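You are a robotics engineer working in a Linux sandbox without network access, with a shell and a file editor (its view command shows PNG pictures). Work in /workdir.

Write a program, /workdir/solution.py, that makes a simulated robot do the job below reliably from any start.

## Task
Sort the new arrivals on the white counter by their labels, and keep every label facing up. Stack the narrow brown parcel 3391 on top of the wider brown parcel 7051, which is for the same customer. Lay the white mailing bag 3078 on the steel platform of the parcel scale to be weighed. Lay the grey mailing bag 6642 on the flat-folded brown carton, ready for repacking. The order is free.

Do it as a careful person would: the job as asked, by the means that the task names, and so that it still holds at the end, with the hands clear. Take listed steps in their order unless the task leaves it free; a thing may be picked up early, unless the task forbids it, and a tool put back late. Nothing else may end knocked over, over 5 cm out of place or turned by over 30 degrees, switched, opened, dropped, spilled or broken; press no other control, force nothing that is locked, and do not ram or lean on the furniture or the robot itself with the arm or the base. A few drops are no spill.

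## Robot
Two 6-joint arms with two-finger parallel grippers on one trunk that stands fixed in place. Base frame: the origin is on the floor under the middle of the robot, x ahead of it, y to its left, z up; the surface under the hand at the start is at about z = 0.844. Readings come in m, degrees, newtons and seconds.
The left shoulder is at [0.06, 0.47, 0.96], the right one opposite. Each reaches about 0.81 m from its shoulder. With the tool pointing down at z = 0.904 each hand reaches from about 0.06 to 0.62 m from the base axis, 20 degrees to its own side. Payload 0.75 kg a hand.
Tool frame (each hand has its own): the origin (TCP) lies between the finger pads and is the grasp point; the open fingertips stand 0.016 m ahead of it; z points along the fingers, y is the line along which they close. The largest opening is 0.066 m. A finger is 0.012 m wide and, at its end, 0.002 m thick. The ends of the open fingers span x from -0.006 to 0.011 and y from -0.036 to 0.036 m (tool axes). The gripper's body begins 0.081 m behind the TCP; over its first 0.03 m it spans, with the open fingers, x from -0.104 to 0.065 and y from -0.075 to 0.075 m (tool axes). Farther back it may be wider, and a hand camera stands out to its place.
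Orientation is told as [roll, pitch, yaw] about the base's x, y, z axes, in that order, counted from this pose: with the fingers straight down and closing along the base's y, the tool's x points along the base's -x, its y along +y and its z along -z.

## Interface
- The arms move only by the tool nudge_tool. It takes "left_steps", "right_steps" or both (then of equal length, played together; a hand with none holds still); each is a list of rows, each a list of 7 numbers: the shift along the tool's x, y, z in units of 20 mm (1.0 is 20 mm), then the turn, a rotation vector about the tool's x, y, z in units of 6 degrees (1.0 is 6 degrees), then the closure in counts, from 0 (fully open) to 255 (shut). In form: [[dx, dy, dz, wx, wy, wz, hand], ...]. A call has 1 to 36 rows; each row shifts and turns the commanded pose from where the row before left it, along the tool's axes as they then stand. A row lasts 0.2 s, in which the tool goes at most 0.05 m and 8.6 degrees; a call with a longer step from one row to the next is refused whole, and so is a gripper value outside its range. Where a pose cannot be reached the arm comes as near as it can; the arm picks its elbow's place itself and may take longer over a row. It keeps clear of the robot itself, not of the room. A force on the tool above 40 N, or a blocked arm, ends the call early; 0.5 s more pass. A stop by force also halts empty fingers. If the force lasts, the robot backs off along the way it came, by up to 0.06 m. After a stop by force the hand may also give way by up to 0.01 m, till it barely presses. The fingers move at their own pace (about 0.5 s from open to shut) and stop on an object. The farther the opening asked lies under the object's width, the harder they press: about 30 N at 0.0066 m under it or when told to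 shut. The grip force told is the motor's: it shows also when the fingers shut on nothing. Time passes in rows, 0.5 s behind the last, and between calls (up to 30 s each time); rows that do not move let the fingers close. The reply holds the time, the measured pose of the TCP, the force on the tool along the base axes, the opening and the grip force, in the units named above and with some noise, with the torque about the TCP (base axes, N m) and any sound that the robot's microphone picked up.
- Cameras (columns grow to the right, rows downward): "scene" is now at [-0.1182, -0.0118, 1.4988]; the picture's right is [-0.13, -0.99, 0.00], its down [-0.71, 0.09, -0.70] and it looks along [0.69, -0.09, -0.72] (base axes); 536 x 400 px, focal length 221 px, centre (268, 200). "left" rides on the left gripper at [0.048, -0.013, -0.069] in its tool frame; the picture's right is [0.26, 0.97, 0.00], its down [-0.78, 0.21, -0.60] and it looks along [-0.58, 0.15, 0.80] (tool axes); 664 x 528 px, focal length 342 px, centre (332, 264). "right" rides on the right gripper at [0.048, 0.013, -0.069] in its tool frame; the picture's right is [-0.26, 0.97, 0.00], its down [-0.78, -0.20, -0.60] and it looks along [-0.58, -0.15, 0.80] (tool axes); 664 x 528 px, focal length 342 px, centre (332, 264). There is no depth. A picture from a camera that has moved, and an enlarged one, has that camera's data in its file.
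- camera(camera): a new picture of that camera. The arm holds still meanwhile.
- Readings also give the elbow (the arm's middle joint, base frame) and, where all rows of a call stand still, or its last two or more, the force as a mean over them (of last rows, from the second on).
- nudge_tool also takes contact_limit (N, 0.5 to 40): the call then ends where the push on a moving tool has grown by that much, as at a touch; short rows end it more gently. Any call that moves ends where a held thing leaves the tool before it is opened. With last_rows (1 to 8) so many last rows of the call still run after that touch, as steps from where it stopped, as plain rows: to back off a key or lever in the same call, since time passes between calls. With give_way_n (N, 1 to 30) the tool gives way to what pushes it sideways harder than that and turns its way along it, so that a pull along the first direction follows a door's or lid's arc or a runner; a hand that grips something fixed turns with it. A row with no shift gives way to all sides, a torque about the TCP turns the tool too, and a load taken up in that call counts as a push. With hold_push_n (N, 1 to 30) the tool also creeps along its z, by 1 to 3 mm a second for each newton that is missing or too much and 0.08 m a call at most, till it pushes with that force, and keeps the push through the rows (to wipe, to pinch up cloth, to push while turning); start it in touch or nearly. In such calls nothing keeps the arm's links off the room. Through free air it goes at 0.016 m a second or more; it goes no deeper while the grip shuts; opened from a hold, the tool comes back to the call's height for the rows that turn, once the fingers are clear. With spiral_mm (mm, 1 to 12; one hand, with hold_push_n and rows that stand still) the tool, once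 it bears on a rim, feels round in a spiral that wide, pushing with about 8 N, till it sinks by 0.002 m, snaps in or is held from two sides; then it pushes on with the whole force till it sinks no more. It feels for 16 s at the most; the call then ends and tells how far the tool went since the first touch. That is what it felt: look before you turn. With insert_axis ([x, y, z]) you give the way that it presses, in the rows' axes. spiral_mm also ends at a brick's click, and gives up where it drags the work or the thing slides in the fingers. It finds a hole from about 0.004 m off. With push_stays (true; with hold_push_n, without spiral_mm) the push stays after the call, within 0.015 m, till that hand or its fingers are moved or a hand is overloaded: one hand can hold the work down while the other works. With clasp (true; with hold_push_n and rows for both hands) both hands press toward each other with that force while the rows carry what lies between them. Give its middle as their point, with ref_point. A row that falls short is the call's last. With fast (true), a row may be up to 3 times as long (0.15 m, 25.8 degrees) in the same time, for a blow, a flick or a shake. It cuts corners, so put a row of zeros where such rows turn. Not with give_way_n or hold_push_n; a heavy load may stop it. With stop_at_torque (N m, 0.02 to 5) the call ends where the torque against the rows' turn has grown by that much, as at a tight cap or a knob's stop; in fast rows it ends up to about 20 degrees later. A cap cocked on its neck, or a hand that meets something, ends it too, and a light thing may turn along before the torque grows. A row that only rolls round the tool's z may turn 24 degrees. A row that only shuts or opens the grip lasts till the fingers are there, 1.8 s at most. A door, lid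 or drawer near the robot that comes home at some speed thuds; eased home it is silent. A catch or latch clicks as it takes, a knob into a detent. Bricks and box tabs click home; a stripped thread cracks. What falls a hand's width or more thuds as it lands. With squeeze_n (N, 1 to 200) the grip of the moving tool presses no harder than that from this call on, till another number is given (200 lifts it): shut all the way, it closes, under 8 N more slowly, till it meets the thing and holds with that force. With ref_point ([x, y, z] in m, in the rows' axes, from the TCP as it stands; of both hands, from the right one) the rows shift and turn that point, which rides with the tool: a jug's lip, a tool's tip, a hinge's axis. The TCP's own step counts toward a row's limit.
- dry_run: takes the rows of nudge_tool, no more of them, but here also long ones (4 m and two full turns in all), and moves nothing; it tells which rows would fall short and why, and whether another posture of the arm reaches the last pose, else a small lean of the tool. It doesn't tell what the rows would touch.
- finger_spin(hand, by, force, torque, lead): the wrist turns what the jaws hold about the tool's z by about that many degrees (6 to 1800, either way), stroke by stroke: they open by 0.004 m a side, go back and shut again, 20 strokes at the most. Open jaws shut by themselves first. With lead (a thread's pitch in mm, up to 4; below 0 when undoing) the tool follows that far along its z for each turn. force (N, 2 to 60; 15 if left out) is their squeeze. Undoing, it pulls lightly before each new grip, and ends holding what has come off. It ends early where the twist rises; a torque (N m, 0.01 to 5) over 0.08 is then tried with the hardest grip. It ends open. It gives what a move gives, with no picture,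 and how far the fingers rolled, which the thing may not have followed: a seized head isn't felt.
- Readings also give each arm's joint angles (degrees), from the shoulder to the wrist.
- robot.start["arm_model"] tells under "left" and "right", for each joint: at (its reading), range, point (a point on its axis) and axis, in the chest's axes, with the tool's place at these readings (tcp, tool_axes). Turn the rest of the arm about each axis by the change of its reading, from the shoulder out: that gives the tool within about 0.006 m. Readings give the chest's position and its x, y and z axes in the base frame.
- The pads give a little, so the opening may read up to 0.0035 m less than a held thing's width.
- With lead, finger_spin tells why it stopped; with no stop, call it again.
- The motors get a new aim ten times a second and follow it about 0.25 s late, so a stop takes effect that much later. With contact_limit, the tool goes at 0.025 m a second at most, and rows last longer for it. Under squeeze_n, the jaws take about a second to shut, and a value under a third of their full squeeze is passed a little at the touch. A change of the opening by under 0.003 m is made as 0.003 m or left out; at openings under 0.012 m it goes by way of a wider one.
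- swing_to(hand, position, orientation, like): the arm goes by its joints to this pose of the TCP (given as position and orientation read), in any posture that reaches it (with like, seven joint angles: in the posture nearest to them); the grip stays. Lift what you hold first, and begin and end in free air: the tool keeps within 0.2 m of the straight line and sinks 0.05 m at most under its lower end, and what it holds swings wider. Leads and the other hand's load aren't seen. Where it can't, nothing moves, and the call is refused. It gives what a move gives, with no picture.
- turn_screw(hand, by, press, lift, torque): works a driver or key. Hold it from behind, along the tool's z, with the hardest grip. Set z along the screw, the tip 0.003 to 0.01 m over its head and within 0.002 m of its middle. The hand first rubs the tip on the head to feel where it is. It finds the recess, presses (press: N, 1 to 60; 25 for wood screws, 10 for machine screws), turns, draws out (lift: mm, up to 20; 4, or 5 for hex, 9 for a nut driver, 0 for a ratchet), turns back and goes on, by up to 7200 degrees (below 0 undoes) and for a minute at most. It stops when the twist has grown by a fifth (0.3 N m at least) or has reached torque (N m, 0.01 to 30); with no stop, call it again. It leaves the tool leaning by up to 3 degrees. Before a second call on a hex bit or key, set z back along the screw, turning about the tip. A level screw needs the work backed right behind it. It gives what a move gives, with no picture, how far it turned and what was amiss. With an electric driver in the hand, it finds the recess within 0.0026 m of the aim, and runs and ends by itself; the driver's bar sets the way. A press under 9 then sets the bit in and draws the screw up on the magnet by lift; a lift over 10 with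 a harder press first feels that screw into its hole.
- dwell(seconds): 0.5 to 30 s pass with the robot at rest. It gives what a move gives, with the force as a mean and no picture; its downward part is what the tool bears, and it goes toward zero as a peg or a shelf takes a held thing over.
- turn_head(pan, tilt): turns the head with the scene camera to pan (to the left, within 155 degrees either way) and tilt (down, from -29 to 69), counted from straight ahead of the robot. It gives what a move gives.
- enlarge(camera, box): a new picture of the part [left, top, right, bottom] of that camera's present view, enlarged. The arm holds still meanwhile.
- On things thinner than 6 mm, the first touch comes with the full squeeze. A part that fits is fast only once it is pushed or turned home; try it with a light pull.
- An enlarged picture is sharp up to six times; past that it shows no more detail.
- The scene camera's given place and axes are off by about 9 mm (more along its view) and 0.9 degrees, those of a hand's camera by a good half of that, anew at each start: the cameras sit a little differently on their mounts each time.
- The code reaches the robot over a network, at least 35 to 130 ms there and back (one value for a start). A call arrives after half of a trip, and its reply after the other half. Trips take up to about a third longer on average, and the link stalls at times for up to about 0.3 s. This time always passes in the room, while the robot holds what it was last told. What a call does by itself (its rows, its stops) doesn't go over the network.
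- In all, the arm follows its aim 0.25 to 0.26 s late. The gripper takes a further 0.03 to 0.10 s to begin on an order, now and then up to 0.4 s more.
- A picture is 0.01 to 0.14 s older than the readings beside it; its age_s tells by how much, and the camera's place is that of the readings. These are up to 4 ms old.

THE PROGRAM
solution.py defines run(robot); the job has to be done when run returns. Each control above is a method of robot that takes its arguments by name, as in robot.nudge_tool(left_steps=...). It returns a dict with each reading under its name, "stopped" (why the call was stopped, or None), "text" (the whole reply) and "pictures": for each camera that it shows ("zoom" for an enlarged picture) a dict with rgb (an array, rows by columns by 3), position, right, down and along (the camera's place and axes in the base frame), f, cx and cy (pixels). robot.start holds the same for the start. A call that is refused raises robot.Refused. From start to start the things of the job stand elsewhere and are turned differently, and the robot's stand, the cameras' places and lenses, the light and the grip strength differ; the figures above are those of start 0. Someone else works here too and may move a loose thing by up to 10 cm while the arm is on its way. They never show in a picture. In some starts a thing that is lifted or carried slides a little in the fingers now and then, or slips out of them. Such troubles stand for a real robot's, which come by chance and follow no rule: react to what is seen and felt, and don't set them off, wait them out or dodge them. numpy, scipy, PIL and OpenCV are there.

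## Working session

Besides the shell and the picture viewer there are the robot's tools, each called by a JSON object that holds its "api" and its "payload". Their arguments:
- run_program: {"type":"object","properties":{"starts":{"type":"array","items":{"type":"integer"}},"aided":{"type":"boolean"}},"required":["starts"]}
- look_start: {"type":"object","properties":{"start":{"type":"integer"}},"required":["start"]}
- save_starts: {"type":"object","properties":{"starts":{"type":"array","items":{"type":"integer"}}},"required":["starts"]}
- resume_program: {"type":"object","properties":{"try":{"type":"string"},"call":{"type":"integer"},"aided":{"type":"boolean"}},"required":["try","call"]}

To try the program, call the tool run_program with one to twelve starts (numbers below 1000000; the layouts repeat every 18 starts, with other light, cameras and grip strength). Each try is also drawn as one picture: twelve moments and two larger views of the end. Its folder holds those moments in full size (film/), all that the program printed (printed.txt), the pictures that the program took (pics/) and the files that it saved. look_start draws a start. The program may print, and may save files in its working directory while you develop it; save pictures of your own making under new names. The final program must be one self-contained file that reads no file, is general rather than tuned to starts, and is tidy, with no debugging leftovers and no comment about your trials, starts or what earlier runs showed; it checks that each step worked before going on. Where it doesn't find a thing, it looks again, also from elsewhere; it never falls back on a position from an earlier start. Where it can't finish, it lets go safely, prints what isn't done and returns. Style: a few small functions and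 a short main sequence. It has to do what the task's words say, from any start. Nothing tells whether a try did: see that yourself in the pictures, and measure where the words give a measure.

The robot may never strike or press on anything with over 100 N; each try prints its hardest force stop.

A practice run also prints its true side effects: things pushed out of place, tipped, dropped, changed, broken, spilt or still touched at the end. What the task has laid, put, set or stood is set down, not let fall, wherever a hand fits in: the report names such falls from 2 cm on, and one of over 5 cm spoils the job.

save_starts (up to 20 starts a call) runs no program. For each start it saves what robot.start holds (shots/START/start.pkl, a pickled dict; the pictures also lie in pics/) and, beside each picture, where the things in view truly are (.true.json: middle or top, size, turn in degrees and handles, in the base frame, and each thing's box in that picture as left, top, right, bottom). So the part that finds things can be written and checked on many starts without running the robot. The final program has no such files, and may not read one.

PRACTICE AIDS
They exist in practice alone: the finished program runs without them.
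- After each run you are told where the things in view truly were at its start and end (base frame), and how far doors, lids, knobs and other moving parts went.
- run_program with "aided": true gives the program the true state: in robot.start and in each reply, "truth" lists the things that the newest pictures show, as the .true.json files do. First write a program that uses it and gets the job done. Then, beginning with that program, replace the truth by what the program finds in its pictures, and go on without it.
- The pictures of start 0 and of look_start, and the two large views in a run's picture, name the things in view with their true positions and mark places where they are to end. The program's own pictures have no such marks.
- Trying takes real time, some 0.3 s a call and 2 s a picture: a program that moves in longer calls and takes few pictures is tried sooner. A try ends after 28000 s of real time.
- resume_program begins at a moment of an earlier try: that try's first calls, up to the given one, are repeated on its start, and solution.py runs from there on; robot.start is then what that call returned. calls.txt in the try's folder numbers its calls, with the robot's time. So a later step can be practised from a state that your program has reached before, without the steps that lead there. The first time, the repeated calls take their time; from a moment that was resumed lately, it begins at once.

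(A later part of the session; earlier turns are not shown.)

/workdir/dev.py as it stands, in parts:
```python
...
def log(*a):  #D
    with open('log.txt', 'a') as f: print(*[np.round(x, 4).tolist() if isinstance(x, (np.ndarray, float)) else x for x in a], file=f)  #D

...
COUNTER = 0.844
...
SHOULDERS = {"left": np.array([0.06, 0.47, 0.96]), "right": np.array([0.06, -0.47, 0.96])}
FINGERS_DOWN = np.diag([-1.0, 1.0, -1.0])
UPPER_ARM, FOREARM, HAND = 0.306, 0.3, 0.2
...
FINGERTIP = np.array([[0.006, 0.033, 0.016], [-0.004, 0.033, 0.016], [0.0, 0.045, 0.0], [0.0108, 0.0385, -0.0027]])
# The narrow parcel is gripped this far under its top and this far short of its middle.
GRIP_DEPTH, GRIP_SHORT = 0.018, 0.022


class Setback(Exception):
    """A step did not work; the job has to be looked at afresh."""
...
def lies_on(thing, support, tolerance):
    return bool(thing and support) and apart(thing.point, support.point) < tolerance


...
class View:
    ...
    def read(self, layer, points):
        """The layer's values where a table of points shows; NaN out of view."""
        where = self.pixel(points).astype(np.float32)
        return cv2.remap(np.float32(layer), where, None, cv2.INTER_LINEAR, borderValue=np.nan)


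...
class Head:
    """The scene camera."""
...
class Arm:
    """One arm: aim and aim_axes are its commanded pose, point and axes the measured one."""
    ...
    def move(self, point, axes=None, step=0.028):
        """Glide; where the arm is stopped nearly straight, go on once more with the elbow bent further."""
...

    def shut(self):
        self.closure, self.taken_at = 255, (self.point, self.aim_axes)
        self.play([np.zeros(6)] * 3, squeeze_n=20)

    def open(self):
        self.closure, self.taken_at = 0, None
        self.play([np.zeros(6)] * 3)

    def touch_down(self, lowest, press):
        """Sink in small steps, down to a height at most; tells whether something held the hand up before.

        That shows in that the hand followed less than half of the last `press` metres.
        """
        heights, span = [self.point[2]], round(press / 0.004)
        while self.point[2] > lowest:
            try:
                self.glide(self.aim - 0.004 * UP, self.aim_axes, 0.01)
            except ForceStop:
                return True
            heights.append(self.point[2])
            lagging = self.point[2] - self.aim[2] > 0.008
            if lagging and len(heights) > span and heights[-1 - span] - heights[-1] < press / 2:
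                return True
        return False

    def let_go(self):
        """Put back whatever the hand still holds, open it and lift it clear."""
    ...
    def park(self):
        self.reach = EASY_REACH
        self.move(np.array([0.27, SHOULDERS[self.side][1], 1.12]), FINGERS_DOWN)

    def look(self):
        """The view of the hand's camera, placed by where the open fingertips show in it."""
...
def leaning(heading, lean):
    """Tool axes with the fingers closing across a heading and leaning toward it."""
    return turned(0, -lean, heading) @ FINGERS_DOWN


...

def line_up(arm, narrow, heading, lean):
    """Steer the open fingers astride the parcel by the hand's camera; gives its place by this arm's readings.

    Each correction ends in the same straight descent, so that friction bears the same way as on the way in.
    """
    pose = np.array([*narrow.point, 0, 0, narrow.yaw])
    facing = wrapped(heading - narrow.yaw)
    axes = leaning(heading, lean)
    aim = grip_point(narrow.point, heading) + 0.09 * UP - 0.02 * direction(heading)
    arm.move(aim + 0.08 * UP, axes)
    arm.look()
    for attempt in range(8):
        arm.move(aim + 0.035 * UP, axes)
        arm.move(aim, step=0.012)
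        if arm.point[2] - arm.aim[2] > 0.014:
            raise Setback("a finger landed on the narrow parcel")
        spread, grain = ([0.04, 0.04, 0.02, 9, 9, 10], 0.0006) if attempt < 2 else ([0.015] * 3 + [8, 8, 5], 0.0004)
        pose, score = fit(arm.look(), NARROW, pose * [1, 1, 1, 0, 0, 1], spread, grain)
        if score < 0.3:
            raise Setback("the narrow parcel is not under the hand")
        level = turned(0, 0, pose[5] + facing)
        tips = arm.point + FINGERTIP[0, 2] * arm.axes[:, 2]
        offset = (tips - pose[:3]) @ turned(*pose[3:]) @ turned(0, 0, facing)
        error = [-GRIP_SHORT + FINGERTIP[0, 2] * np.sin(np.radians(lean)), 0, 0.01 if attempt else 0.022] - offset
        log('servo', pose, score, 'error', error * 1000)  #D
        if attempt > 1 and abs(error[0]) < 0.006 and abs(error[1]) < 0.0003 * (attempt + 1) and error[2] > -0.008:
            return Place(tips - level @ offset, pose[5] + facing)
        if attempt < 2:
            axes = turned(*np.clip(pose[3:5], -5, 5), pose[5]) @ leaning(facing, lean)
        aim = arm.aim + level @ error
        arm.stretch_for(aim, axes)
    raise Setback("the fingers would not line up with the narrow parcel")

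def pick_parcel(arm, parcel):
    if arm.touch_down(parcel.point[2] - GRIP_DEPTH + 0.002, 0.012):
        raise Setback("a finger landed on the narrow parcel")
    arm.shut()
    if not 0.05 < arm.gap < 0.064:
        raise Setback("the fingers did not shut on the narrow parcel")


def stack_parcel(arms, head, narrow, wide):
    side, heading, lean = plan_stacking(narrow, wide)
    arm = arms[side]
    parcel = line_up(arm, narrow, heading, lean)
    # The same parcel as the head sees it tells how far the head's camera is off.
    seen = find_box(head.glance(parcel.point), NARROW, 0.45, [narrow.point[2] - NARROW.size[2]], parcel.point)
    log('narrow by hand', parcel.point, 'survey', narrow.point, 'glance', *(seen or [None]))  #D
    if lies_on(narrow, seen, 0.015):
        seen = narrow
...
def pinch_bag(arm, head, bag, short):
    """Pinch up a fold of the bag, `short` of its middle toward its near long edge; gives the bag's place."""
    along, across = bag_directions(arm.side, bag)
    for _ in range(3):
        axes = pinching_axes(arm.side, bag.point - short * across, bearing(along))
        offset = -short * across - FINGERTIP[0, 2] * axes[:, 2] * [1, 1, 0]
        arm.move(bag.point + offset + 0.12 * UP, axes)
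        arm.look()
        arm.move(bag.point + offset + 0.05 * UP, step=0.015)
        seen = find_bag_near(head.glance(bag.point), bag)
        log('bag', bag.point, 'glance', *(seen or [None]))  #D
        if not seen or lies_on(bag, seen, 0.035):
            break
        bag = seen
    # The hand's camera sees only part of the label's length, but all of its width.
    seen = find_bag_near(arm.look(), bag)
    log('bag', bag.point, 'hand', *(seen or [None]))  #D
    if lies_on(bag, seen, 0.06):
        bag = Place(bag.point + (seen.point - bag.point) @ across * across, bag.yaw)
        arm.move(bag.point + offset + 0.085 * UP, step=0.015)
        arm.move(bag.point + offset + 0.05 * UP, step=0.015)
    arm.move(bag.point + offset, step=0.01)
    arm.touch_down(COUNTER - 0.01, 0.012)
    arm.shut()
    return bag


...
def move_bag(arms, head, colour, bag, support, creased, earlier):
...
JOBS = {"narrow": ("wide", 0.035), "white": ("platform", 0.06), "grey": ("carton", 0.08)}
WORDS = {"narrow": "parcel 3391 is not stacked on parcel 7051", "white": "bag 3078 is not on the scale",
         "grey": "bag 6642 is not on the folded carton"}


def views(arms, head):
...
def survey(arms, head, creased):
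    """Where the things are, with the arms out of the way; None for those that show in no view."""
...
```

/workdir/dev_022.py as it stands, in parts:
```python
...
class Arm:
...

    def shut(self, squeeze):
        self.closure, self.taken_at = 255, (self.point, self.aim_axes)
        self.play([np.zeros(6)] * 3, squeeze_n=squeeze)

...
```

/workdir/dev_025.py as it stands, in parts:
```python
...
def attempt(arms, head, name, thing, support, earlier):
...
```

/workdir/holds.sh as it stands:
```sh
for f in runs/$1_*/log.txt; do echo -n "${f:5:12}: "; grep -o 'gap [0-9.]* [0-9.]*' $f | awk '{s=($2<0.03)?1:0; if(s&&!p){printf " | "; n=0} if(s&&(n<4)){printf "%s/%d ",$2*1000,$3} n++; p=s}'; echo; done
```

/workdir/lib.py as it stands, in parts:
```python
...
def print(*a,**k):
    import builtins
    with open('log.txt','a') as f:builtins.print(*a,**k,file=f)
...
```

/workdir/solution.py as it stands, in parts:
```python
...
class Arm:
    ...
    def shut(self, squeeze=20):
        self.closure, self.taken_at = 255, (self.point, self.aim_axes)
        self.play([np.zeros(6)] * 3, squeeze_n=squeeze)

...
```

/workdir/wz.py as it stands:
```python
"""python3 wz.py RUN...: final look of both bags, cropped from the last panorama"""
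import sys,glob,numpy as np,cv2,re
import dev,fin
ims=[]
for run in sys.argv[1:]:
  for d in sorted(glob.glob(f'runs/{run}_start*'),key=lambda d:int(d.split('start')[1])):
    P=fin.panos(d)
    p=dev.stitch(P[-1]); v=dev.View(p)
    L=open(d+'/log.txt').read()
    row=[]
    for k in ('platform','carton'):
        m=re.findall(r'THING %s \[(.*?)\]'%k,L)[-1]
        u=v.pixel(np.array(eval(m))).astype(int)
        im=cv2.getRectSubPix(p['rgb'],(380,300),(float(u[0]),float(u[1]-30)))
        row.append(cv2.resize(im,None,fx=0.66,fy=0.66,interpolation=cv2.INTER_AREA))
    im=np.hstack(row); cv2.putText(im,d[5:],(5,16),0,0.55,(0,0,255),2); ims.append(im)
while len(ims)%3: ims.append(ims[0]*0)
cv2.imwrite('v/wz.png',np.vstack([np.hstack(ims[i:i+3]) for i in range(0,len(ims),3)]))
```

{"api": "run_program", "payload": {"starts": [113,118,119,123,125,30005,30047,30101]}}

```text
start 113: the program ran to its end; ended at 143 s after 126 calls; force stops 0; side effects: none; picture: runs/038_start113/film.png
truly, at the start (base frame, m): parcel middle [0.369, 0.084, 0.881], turned 74.0 degrees; parcel middle [0.651, 0.141, 0.891], turned 88.0 degrees; mailing bag middle [0.674, 0.348, 0.854]; scale platform top [0.449, 0.38, 0.888], turned -90.0 degrees; mailing bag middle [0.688, -0.182, 0.855]; flat-folded carton middle [0.46, -0.226, 0.847], turned -86.0 degrees; scale tare key middle [0.304, 0.3, 0.877], slid to -0.0 (shut 0.0, open 0.002); parcel scale middle [0.42, 0.38, 0.866], turned -90.0 degrees; scale power switch middle [0.305, 0.465, 0.879], turned to 12.0 degrees (shut -12.0, open 12.0)
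truly, at the end (base frame, m): parcel middle [0.654, 0.145, 0.976], turned 61.0 degrees; parcel middle [0.651, 0.141, 0.891], turned 88.0 degrees; mailing bag middle [0.473, 0.386, 0.91]; mailing bag middle [0.457, -0.205, 0.878]; flat-folded carton middle [0.46, -0.226, 0.847], turned -86.0 degrees; scale power switch middle [0.305, 0.465, 0.879], turned to 12.0 degrees (shut -12.0, open 12.0); scale tare key middle [0.304, 0.3, 0.877], slid to -0.0 (shut 0.0, open 0.002); parcel scale middle [0.42, 0.38, 0.866], turned -90.0 degrees
truly, parts that move: scale tare key slides from 0 (shut) to 2 (open) mm: -0 at the start, -0 to -0 on the way, -0 at the end; scale power switch turns from -12 (shut) to 12 (open) degrees: 12 at the start, 12 to 12 on the way, 12 at the end
All sorted.

start 118: the program ran to its end; ended at 156 s after 127 calls; force stops 0; side effects: none; picture: runs/038_start118/film.png
truly, at the start (base frame, m): parcel middle [0.322, 0.017, 0.881], turned -62.0 degrees; parcel middle [0.623, 0.003, 0.891], turned 114.0 degrees; mailing bag middle [0.624, 0.249, 0.854]; scale platform top [0.399, 0.28, 0.888], turned -90.0 degrees; mailing bag middle [0.639, -0.285, 0.855]; flat-folded carton middle [0.427, -0.333, 0.847], turned -91.0 degrees; scale tare key middle [0.254, 0.2, 0.877], slid to -0.0 (shut 0.0, open 0.002); parcel scale middle [0.37, 0.28, 0.866], turned -90.0 degrees; scale power switch middle [0.255, 0.365, 0.879], turned to 12.0 degrees (shut -12.0, open 12.0)
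truly, at the end (base frame, m): parcel middle [0.624, 0.003, 0.976], turned -52.0 degrees; parcel middle [0.623, 0.003, 0.891], turned 114.0 degrees; mailing bag middle [0.408, 0.274, 0.91]; scale platform top [0.399, 0.28, 0.888], turned -90.0 degrees; mailing bag middle [0.425, -0.32, 0.874]; flat-folded carton middle [0.427, -0.333, 0.847], turned -91.0 degrees; scale power switch middle [0.255, 0.365, 0.879], turned to 12.0 degrees (shut -12.0, open 12.0); parcel scale middle [0.37, 0.28, 0.866], turned -90.0 degrees; scale tare key middle [0.254, 0.2, 0.877], slid to -0.0 (shut 0.0, open 0.002)
truly, parts that move: scale tare key slides from 0 (shut) to 2 (open) mm: -0 at the start, -0 to -0 on the way, -0 at the end; scale power switch turns from -12 (shut) to 12 (open) degrees: 12 at the start, 12 to 12 on the way, 12 at the end
All sorted.

start 119: the program ran to its end; ended at 148 s after 128 calls; force stops 0; side effects: none; picture: runs/038_start119/film.png
truly, at the start (base frame, m): parcel middle [0.321, 0.032, 0.881], turned 0.0 degrees; parcel middle [0.555, 0.028, 0.891], turned -75.0 degrees; mailing bag middle [0.624, 0.248, 0.854]; scale platform top [0.399, 0.28, 0.888], turned -90.0 degrees; mailing bag middle [0.641, -0.28, 0.857]; flat-folded carton middle [0.38, -0.32, 0.847], turned -90.0 degrees; scale tare key middle [0.254, 0.2, 0.877], slid to -0.0 (shut 0.0, open 0.002); parcel scale middle [0.37, 0.28, 0.866], turned -90.0 degrees; scale power switch middle [0.255, 0.365, 0.879], turned to 12.0 degrees (shut -12.0, open 12.0)
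truly, at the end (base frame, m): parcel middle [0.552, 0.035, 0.976], turned 57.0 degrees; parcel middle [0.555, 0.028, 0.891], turned -75.0 degrees; mailing bag middle [0.388, 0.268, 0.913]; mailing bag middle [0.372, -0.312, 0.878]; flat-folded carton middle [0.38, -0.32, 0.847], turned -90.0 degrees; scale power switch middle [0.255, 0.365, 0.879], turned to 12.0 degrees (shut -12.0, open 12.0); parcel scale middle [0.37, 0.28, 0.866], turned -90.0 degrees; scale tare key middle [0.254, 0.2, 0.877], slid to -0.0 (shut 0.0, open 0.002)
truly, parts that move: scale tare key slides from 0 (shut) to 2 (open) mm: -0 at the start, -0 to -0 on the way, -0 at the end; scale power switch turns from -12 (shut) to 12 (open) degrees: 12 at the start, 12 to 12 on the way, 12 at the end
All sorted.

start 123: the program ran to its end; ended at 154 s after 127 calls; force stops 0; side effects: none; picture: runs/038_start123/film.png
truly, at the start (base frame, m): parcel middle [0.398, 0.061, 0.881], turned -33.0 degrees; parcel middle [0.656, 0.034, 0.891], turned 74.0 degrees; mailing bag middle [0.624, 0.249, 0.854]; scale platform top [0.399, 0.28, 0.888], turned -90.0 degrees; mailing bag middle [0.638, -0.282, 0.855]; flat-folded carton middle [0.407, -0.285, 0.847], turned -83.0 degrees; scale tare key middle [0.254, 0.2, 0.877], slid to -0.0 (shut 0.0, open 0.002); parcel scale middle [0.37, 0.28, 0.866], turned -90.0 degrees; scale power switch middle [0.255, 0.365, 0.879], turned to 12.0 degrees (shut -12.0, open 12.0)
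truly, at the end (base frame, m): parcel middle [0.652, 0.039, 0.976], turned 56.0 degrees; parcel middle [0.656, 0.034, 0.891], turned 74.0 degrees; mailing bag middle [0.395, 0.264, 0.907]; scale platform top [0.399, 0.28, 0.888], turned -90.0 degrees; mailing bag middle [0.409, -0.282, 0.878]; flat-folded carton middle [0.407, -0.285, 0.847], turned -83.0 degrees; scale power switch middle [0.255, 0.365, 0.879], turned to 12.0 degrees (shut -12.0, open 12.0); parcel scale middle [0.37, 0.28, 0.866], turned -90.0 degrees; scale tare key middle [0.254, 0.2, 0.877], slid to -0.0 (shut 0.0, open 0.002)
truly, parts that move: scale tare key slides from 0 (shut) to 2 (open) mm: -0 at the start, -0 to -0 on the way, -0 at the end; scale power switch turns from -12 (shut) to 12 (open) degrees: 12 at the start, 12 to 12 on the way, 12 at the end
All sorted.

start 125: the program ran to its end; ended at 148 s after 120 calls; force stops 0; side effects: none; picture: runs/038_start125/film.png
truly, at the start (base frame, m): parcel middle [0.409, -0.015, 0.881], turned -24.0 degrees; parcel middle [0.63, 0.013, 0.891], turned 10.0 degrees; mailing bag middle [0.674, 0.248, 0.854]; scale platform top [0.449, 0.28, 0.888], turned -90.0 degrees; mailing bag middle [0.689, -0.283, 0.855]; flat-folded carton middle [0.467, -0.418, 0.847], turned -95.0 degrees; scale tare key middle [0.304, 0.2, 0.877], slid to -0.0 (shut 0.0, open 0.002); parcel scale middle [0.42, 0.28, 0.866], turned -90.0 degrees; scale power switch middle [0.305, 0.365, 0.879], turned to 12.0 degrees (shut -12.0, open 12.0)
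truly, at the end (base frame, m): parcel middle [0.633, 0.008, 0.976], turned 51.0 degrees; parcel middle [0.63, 0.013, 0.891], turned 10.0 degrees; mailing bag middle [0.421, 0.272, 0.907]; scale platform top [0.449, 0.28, 0.888], turned -90.0 degrees; mailing bag middle [0.474, -0.413, 0.876]; flat-folded carton middle [0.466, -0.418, 0.847], turned -95.0 degrees; scale power switch middle [0.305, 0.365, 0.879], turned to 12.0 degrees (shut -12.0, open 12.0); parcel scale middle [0.42, 0.28, 0.866], turned -90.0 degrees; scale tare key middle [0.304, 0.2, 0.877], slid to -0.0 (shut 0.0, open 0.002)
truly, parts that move: scale tare key slides from 0 (shut) to 2 (open) mm: -0 at the start, -0 to -0 on the way, -0 at the end; scale power switch turns from -12 (shut) to 12 (open) degrees: 12 at the start, 12 to 12 on the way, 12 at the end
All sorted.

start 30005: the program ran to its end; ended at 154 s after 127 calls; force stops 0; side effects: none; picture: runs/038_start30005/film.png
truly, at the start (base frame, m): parcel middle [0.409, -0.015, 0.881], turned -24.0 degrees; parcel middle [0.63, 0.013, 0.891], turned 10.0 degrees; mailing bag middle [0.674, 0.249, 0.854]; scale platform top [0.449, 0.28, 0.888], turned -90.0 degrees; mailing bag middle [0.689, -0.283, 0.855]; flat-folded carton middle [0.467, -0.418, 0.847], turned -95.0 degrees; scale tare key middle [0.304, 0.2, 0.877], slid to -0.0 (shut 0.0, open 0.002); parcel scale middle [0.42, 0.28, 0.866], turned -90.0 degrees; scale power switch middle [0.305, 0.365, 0.879], turned to 12.0 degrees (shut -12.0, open 12.0)
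truly, at the end (base frame, m): parcel middle [0.637, 0.008, 0.976], turned 51.0 degrees; parcel middle [0.63, 0.013, 0.891], turned 10.0 degrees; mailing bag middle [0.426, 0.262, 0.909]; scale platform top [0.449, 0.28, 0.888], turned -90.0 degrees; mailing bag middle [0.482, -0.402, 0.878]; flat-folded carton middle [0.478, -0.414, 0.847], turned -97.0 degrees; scale power switch middle [0.305, 0.365, 0.879], turned to 12.0 degrees (shut -12.0, open 12.0); parcel scale middle [0.42, 0.28, 0.866], turned -90.0 degrees; scale tare key middle [0.304, 0.2, 0.877], slid to -0.0 (shut 0.0, open 0.002)
truly, parts that move: scale tare key slides from 0 (shut) to 2 (open) mm: -0 at the start, -0 to -0 on the way, -0 at the end; scale power switch turns from -12 (shut) to 12 (open) degrees: 12 at the start, 12 to 12 on the way, 12 at the end
All sorted.

start 30047: the program ran to its end; ended at 148 s after 128 calls; force stops 0; side effects: none; picture: runs/038_start30047/film.png
truly, at the start (base frame, m): parcel middle [0.369, 0.084, 0.881], turned 74.0 degrees; parcel middle [0.651, 0.141, 0.891], turned 88.0 degrees; mailing bag middle [0.674, 0.349, 0.854]; scale platform top [0.449, 0.38, 0.888], turned -90.0 degrees; mailing bag middle [0.688, -0.182, 0.855]; flat-folded carton middle [0.46, -0.226, 0.847], turned -86.0 degrees; scale tare key middle [0.304, 0.3, 0.877], slid to -0.0 (shut 0.0, open 0.002); parcel scale middle [0.42, 0.38, 0.866], turned -90.0 degrees; scale power switch middle [0.305, 0.465, 0.879], turned to 12.0 degrees (shut -12.0, open 12.0)
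truly, at the end (base frame, m): parcel middle [0.661, 0.145, 0.976], turned 73.0 degrees; parcel middle [0.651, 0.141, 0.891], turned 88.0 degrees; mailing bag middle [0.461, 0.383, 0.912]; scale platform top [0.449, 0.38, 0.888], turned -90.0 degrees; mailing bag middle [0.495, -0.206, 0.884]; flat-folded carton middle [0.46, -0.226, 0.847], turned -86.0 degrees; scale power switch middle [0.305, 0.465, 0.879], turned to 12.0 degrees (shut -12.0, open 12.0); scale tare key middle [0.304, 0.3, 0.877], slid to -0.0 (shut 0.0, open 0.002); parcel scale middle [0.42, 0.38, 0.866], turned -90.0 degrees
truly, parts that move: scale tare key slides from 0 (shut) to 2 (open) mm: -0 at the start, -0 to -0 on the way, -0 at the end; scale power switch turns from -12 (shut) to 12 (open) degrees: 12 at the start, 12 to 12 on the way, 12 at the end
All sorted.

start 30101: the program ran to its end; ended at 147 s after 123 calls; force stops 0; side effects: none; picture: runs/038_start30101/film.png
truly, at the start (base frame, m): parcel middle [0.369, 0.084, 0.881], turned 74.0 degrees; parcel middle [0.651, 0.141, 0.891], turned 88.0 degrees; mailing bag middle [0.674, 0.349, 0.854]; scale platform top [0.449, 0.38, 0.888], turned -90.0 degrees; mailing bag middle [0.688, -0.182, 0.855]; flat-folded carton middle [0.46, -0.226, 0.847], turned -86.0 degrees; scale tare key middle [0.304, 0.3, 0.877], slid to -0.0 (shut 0.0, open 0.002); parcel scale middle [0.42, 0.38, 0.866], turned -90.0 degrees; scale power switch middle [0.305, 0.465, 0.879], turned to 12.0 degrees (shut -12.0, open 12.0)
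truly, at the end (base frame, m): parcel middle [0.655, 0.136, 0.976], turned 85.0 degrees; parcel middle [0.651, 0.141, 0.891], turned 88.0 degrees; mailing bag middle [0.464, 0.377, 0.912]; scale platform top [0.449, 0.38, 0.888], turned -90.0 degrees; mailing bag middle [0.464, -0.211, 0.876]; flat-folded carton middle [0.46, -0.226, 0.847], turned -86.0 degrees; scale power switch middle [0.305, 0.465, 0.879], turned to 12.0 degrees (shut -12.0, open 12.0); scale tare key middle [0.304, 0.3, 0.877], slid to -0.0 (shut 0.0, open 0.002); parcel scale middle [0.42, 0.38, 0.866], turned -90.0 degrees
truly, parts that move: scale tare key slides from 0 (shut) to 2 (open) mm: -0 at the start, -0 to -0 on the way, -0 at the end; scale power switch turns from -12 (shut) to 12 (open) degrees: 12 at the start, 12 to 12 on the way, 12 at the end
All sorted.
```

```bash
cd /workdir && python3 wz.py 038; sed -i 's/${f:5:12}/$(dirname ${f:5})/' holds.sh; bash holds.sh 038
```

```text
038_start113:  | 11.9/28 9.7/23 6.2/13 3.1/28  | 14.1/25 11.2/29 9.2/25 10.8/29 
038_start118:  | 17.7/30 16.1/24 16.3/25 16.8/27  | 11.7/30 11.5/30 11.3/30 11.3/29 
038_start119:  | 10.7/32 9.6/28 9.6/29 8.9/26  | 12.6/31 11.5/27 11.5/27 10.4/23 
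038_start123:  | 18/31 9.4/28 8.3/24 7.9/23  | 13.3/31 12.6/28 12.2/27 12.2/27 
038_start125:  | 16.8/31 8.8/25 7.7/22 7.3/21  | 14.3/30 13.8/28 13.4/28 13.8/29 
038_start30005:  | 18.6/23 18.6/21 18.6/21 1.5/23  | 16.2/19 11.4/24 11.4/24 10.8/24 
038_start30047:  | 12.4/29 11.8/28 12.1/28 12.1/28  | 7.7/27 1.9/9 1.9/9 1.5/8 
038_start30101:  | 16.5/29 16.7/30 16.5/29 16.3/29  | 12.3/31 12/28 12.2/29 12/29 
```

View /workdir/v/wz.png

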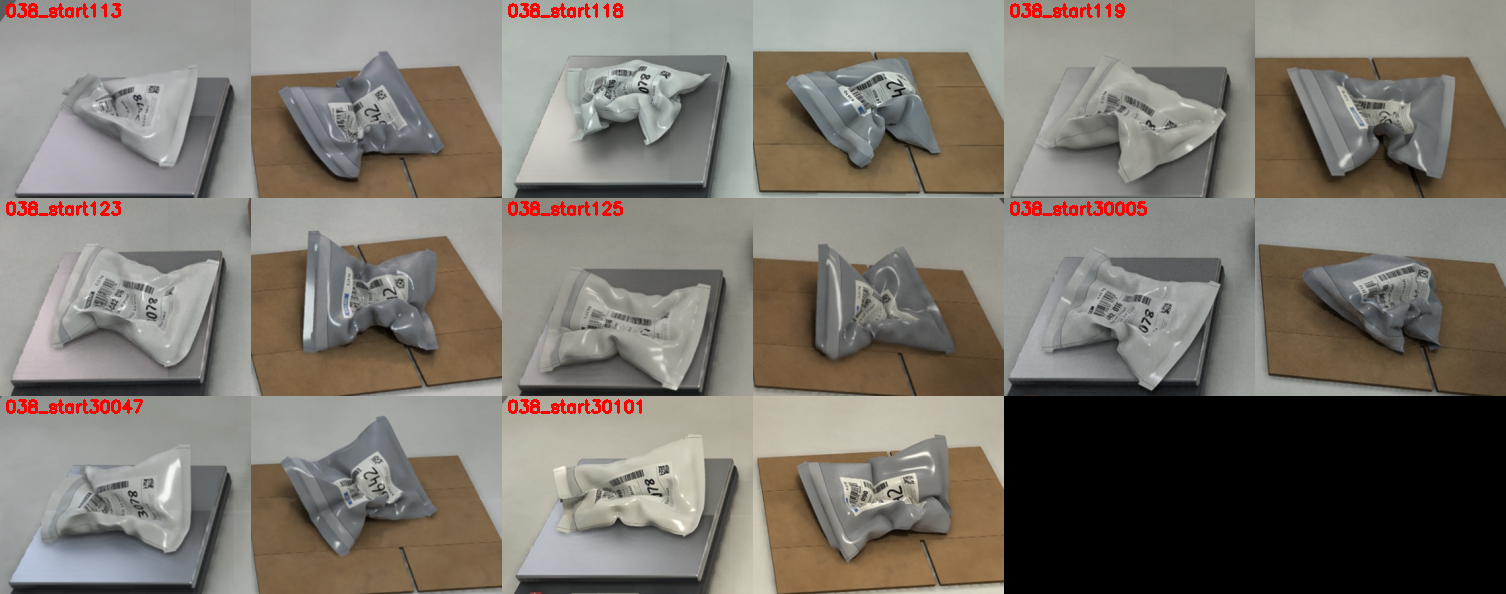

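```bash
cd /workdir && cp dev.py dev_036.py && python3 - <<'E'
s=open('dev.py').read()
def rep(a,b,n=1):
    global s
    assert s.count(a)==n,(a,s.count(a))
    s=s.replace(a,b)
rep("def shut(self):","def shut(self, squeeze):")
rep("squeeze_n=20)","squeeze_n=squeeze)")
rep("    arm.touch_down(COUNTER - 0.01, 0.012)\n    arm.shut()","    arm.touch_down(COUNTER - 0.01, 0.012)\n    arm.shut(squeeze=30)")
rep("    arm.shut()\n    if not 0.05","    arm.shut(squeeze=20)\n    if not 0.05")
rep("GRIP_DEPTH + 0.002, 0.012)","GRIP_DEPTH + 0.002, 0.016)")
rep("self.point[2] - self.aim[2] > 0.008","self.point[2] - self.aim[2] > press")
rep("That shows in that the hand followed less than half of the last `press` metres.",
    "That shows in that the hand lags by `press` metres, and followed less than half of the last such stretch.")
rep('''        self.move(np.array([0.27, SHOULDERS[self.side][1], 1.12]), FINGERS_DOWN)
''','''        self.move(PARKED[self.side], FINGERS_DOWN)

    def learn_fingers(self):
        """Show the camera its black fingers against several backgrounds, on the way aside."""
        for point in np.linspace(self.aim, PARKED[self.side], 4)[1:]:
            self.move(point, FINGERS_DOWN)
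            self.look()
''')
rep('''FINGERS_DOWN = np.diag''','''PARKED = {side: shoulder + [0.21, 0.0, 0.16] for side, shoulder in SHOULDERS.items()}
FINGERS_DOWN = np.diag''')
rep('''GRIP_DEPTH, GRIP_SHORT = 0.018, 0.022
''','''GRIP_DEPTH, GRIP_SHORT = 0.018, 0.022
# One entry for each attempt at the parcel: how far to its side the fingers are aimed.
SIDESTEPS = (0.0, 0.0, 0.0, 0.002, -0.002, 0.004, -0.004)
''')
rep("def line_up(arm, narrow, heading, lean):","def line_up(arm, narrow, heading, lean, sidestep):")
rep("        error = [-GRIP_SHORT + FINGERTIP[0, 2] * np.sin(np.radians(lean)), 0, 0.01 if attempt else 0.022] - offset\n",
    "        error = [tips_ahead - GRIP_SHORT, sidestep, 0.01 if attempt else 0.022] - offset\n")
rep("    axes = leaning(heading, lean)\n    aim = grip_point","    axes, tips_ahead = leaning(heading, lean), FINGERTIP[0, 2] * np.sin(np.radians(lean))\n    aim = grip_point")
rep("def stack_parcel(arms, head, narrow, wide):","def stack_parcel(arms, head, narrow, wide, earlier):")
rep("line_up(arm, narrow, heading, lean)\n","line_up(arm, narrow, heading, lean, SIDESTEPS[earlier])\n")
open('dev.py','w').write(s)
E
grep -n "def run" -A32 dev.py
```

```text
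712:def run(robot):
713-    arms = {side: Arm(robot, side) for side in SHOULDERS}
714-    head, attempts, creased, undone = Head(robot), Counter(), {}, list(JOBS)
715-    for _ in range(22):
716-        try:
717-            things = survey(arms, head, creased)
718-            undone = [name for name, (support, slack) in JOBS.items()
719-                      if not lies_on(things[name], things[support], slack)]
720-            doable = [name for name in undone if things[name] and things[JOBS[name][0]] and attempts[name] < 7]
721-            if not doable:
722-                break
723-            name = doable[0]
724-            thing, support = things[name], things[JOBS[name][0]]
725-            attempts[name] += 1
726-            if name == "narrow":
727-                stack_parcel(arms, head, thing, support)
728-            else:
729-                move_bag(arms, head, name, thing, support, creased, attempts[name] - 1)
730-        except (Setback, robot.Refused) as why:
731-            print(f"Looking again: {why}")
732-            log('SETBACK', why)  #D
733-            for arm in arms.values():
734-                arm.let_go()
735-    print("Not done: " + "; ".join(WORDS[name] for name in undone) if undone else "All sorted.")
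```

```bash
cd /workdir && python3 - <<'E'
s=open('dev.py').read()
i=s.index("def run(robot):")
s=s[:i]+'''def attempt(arms, head, name, things, creased, earlier):
    thing, support = things[name], things[JOBS[name][0]]
    if name == "narrow":
        stack_parcel(arms, head, thing, support, earlier)
    else:
        move_bag(arms, head, name, thing, support, creased, earlier)


def run(robot):
    arms = {side: Arm(robot, side) for side in SHOULDERS}
    head, attempts, creased, undone = Head(robot), Counter(), {}, list(JOBS)
    for arm in arms.values():
        with suppress(Setback, robot.Refused):
            arm.learn_fingers()
    for _ in range(len(JOBS) * ATTEMPTS + 1):
        try:
            things = survey(arms, head, creased)
            undone = [name for name, (support, slack) in JOBS.items()
                      if not lies_on(things[name], things[support], slack)]
            doable = [name for name in undone if things[name] and things[JOBS[name][0]] and attempts[name] < ATTEMPTS]
            if not doable:
                break
            attempts[doable[0]] += 1
            attempt(arms, head, doable[0], things, creased, attempts[doable[0]] - 1)
        except (Setback, robot.Refused) as why:
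            print(f"Looking again: {why}")
            log('SETBACK', why)  #D
            for arm in arms.values():
                arm.let_go()
    print("Not done: " + "; ".join(WORDS[name] for name in undone) if undone else "All sorted.")
'''
s=s.replace('''         "grey": "bag 6642 is not on the folded carton"}
''','''         "grey": "bag 6642 is not on the folded carton"}
ATTEMPTS = len(SIDESTEPS)
''')
s=s.replace("def attempt(arms, head, name, things, creased, earlier):","def work_on(arms, head, name, things, creased, earlier):").replace("            attempt(arms, head, doable[0]","            work_on(arms, head, doable[0]")
open('dev.py','w').write(s)
E
cp dev.py solution.py; python3 -c "import solution"; grep -v '#D$' dev.py | awk 'length>120' 
```

```text
(no output)
```

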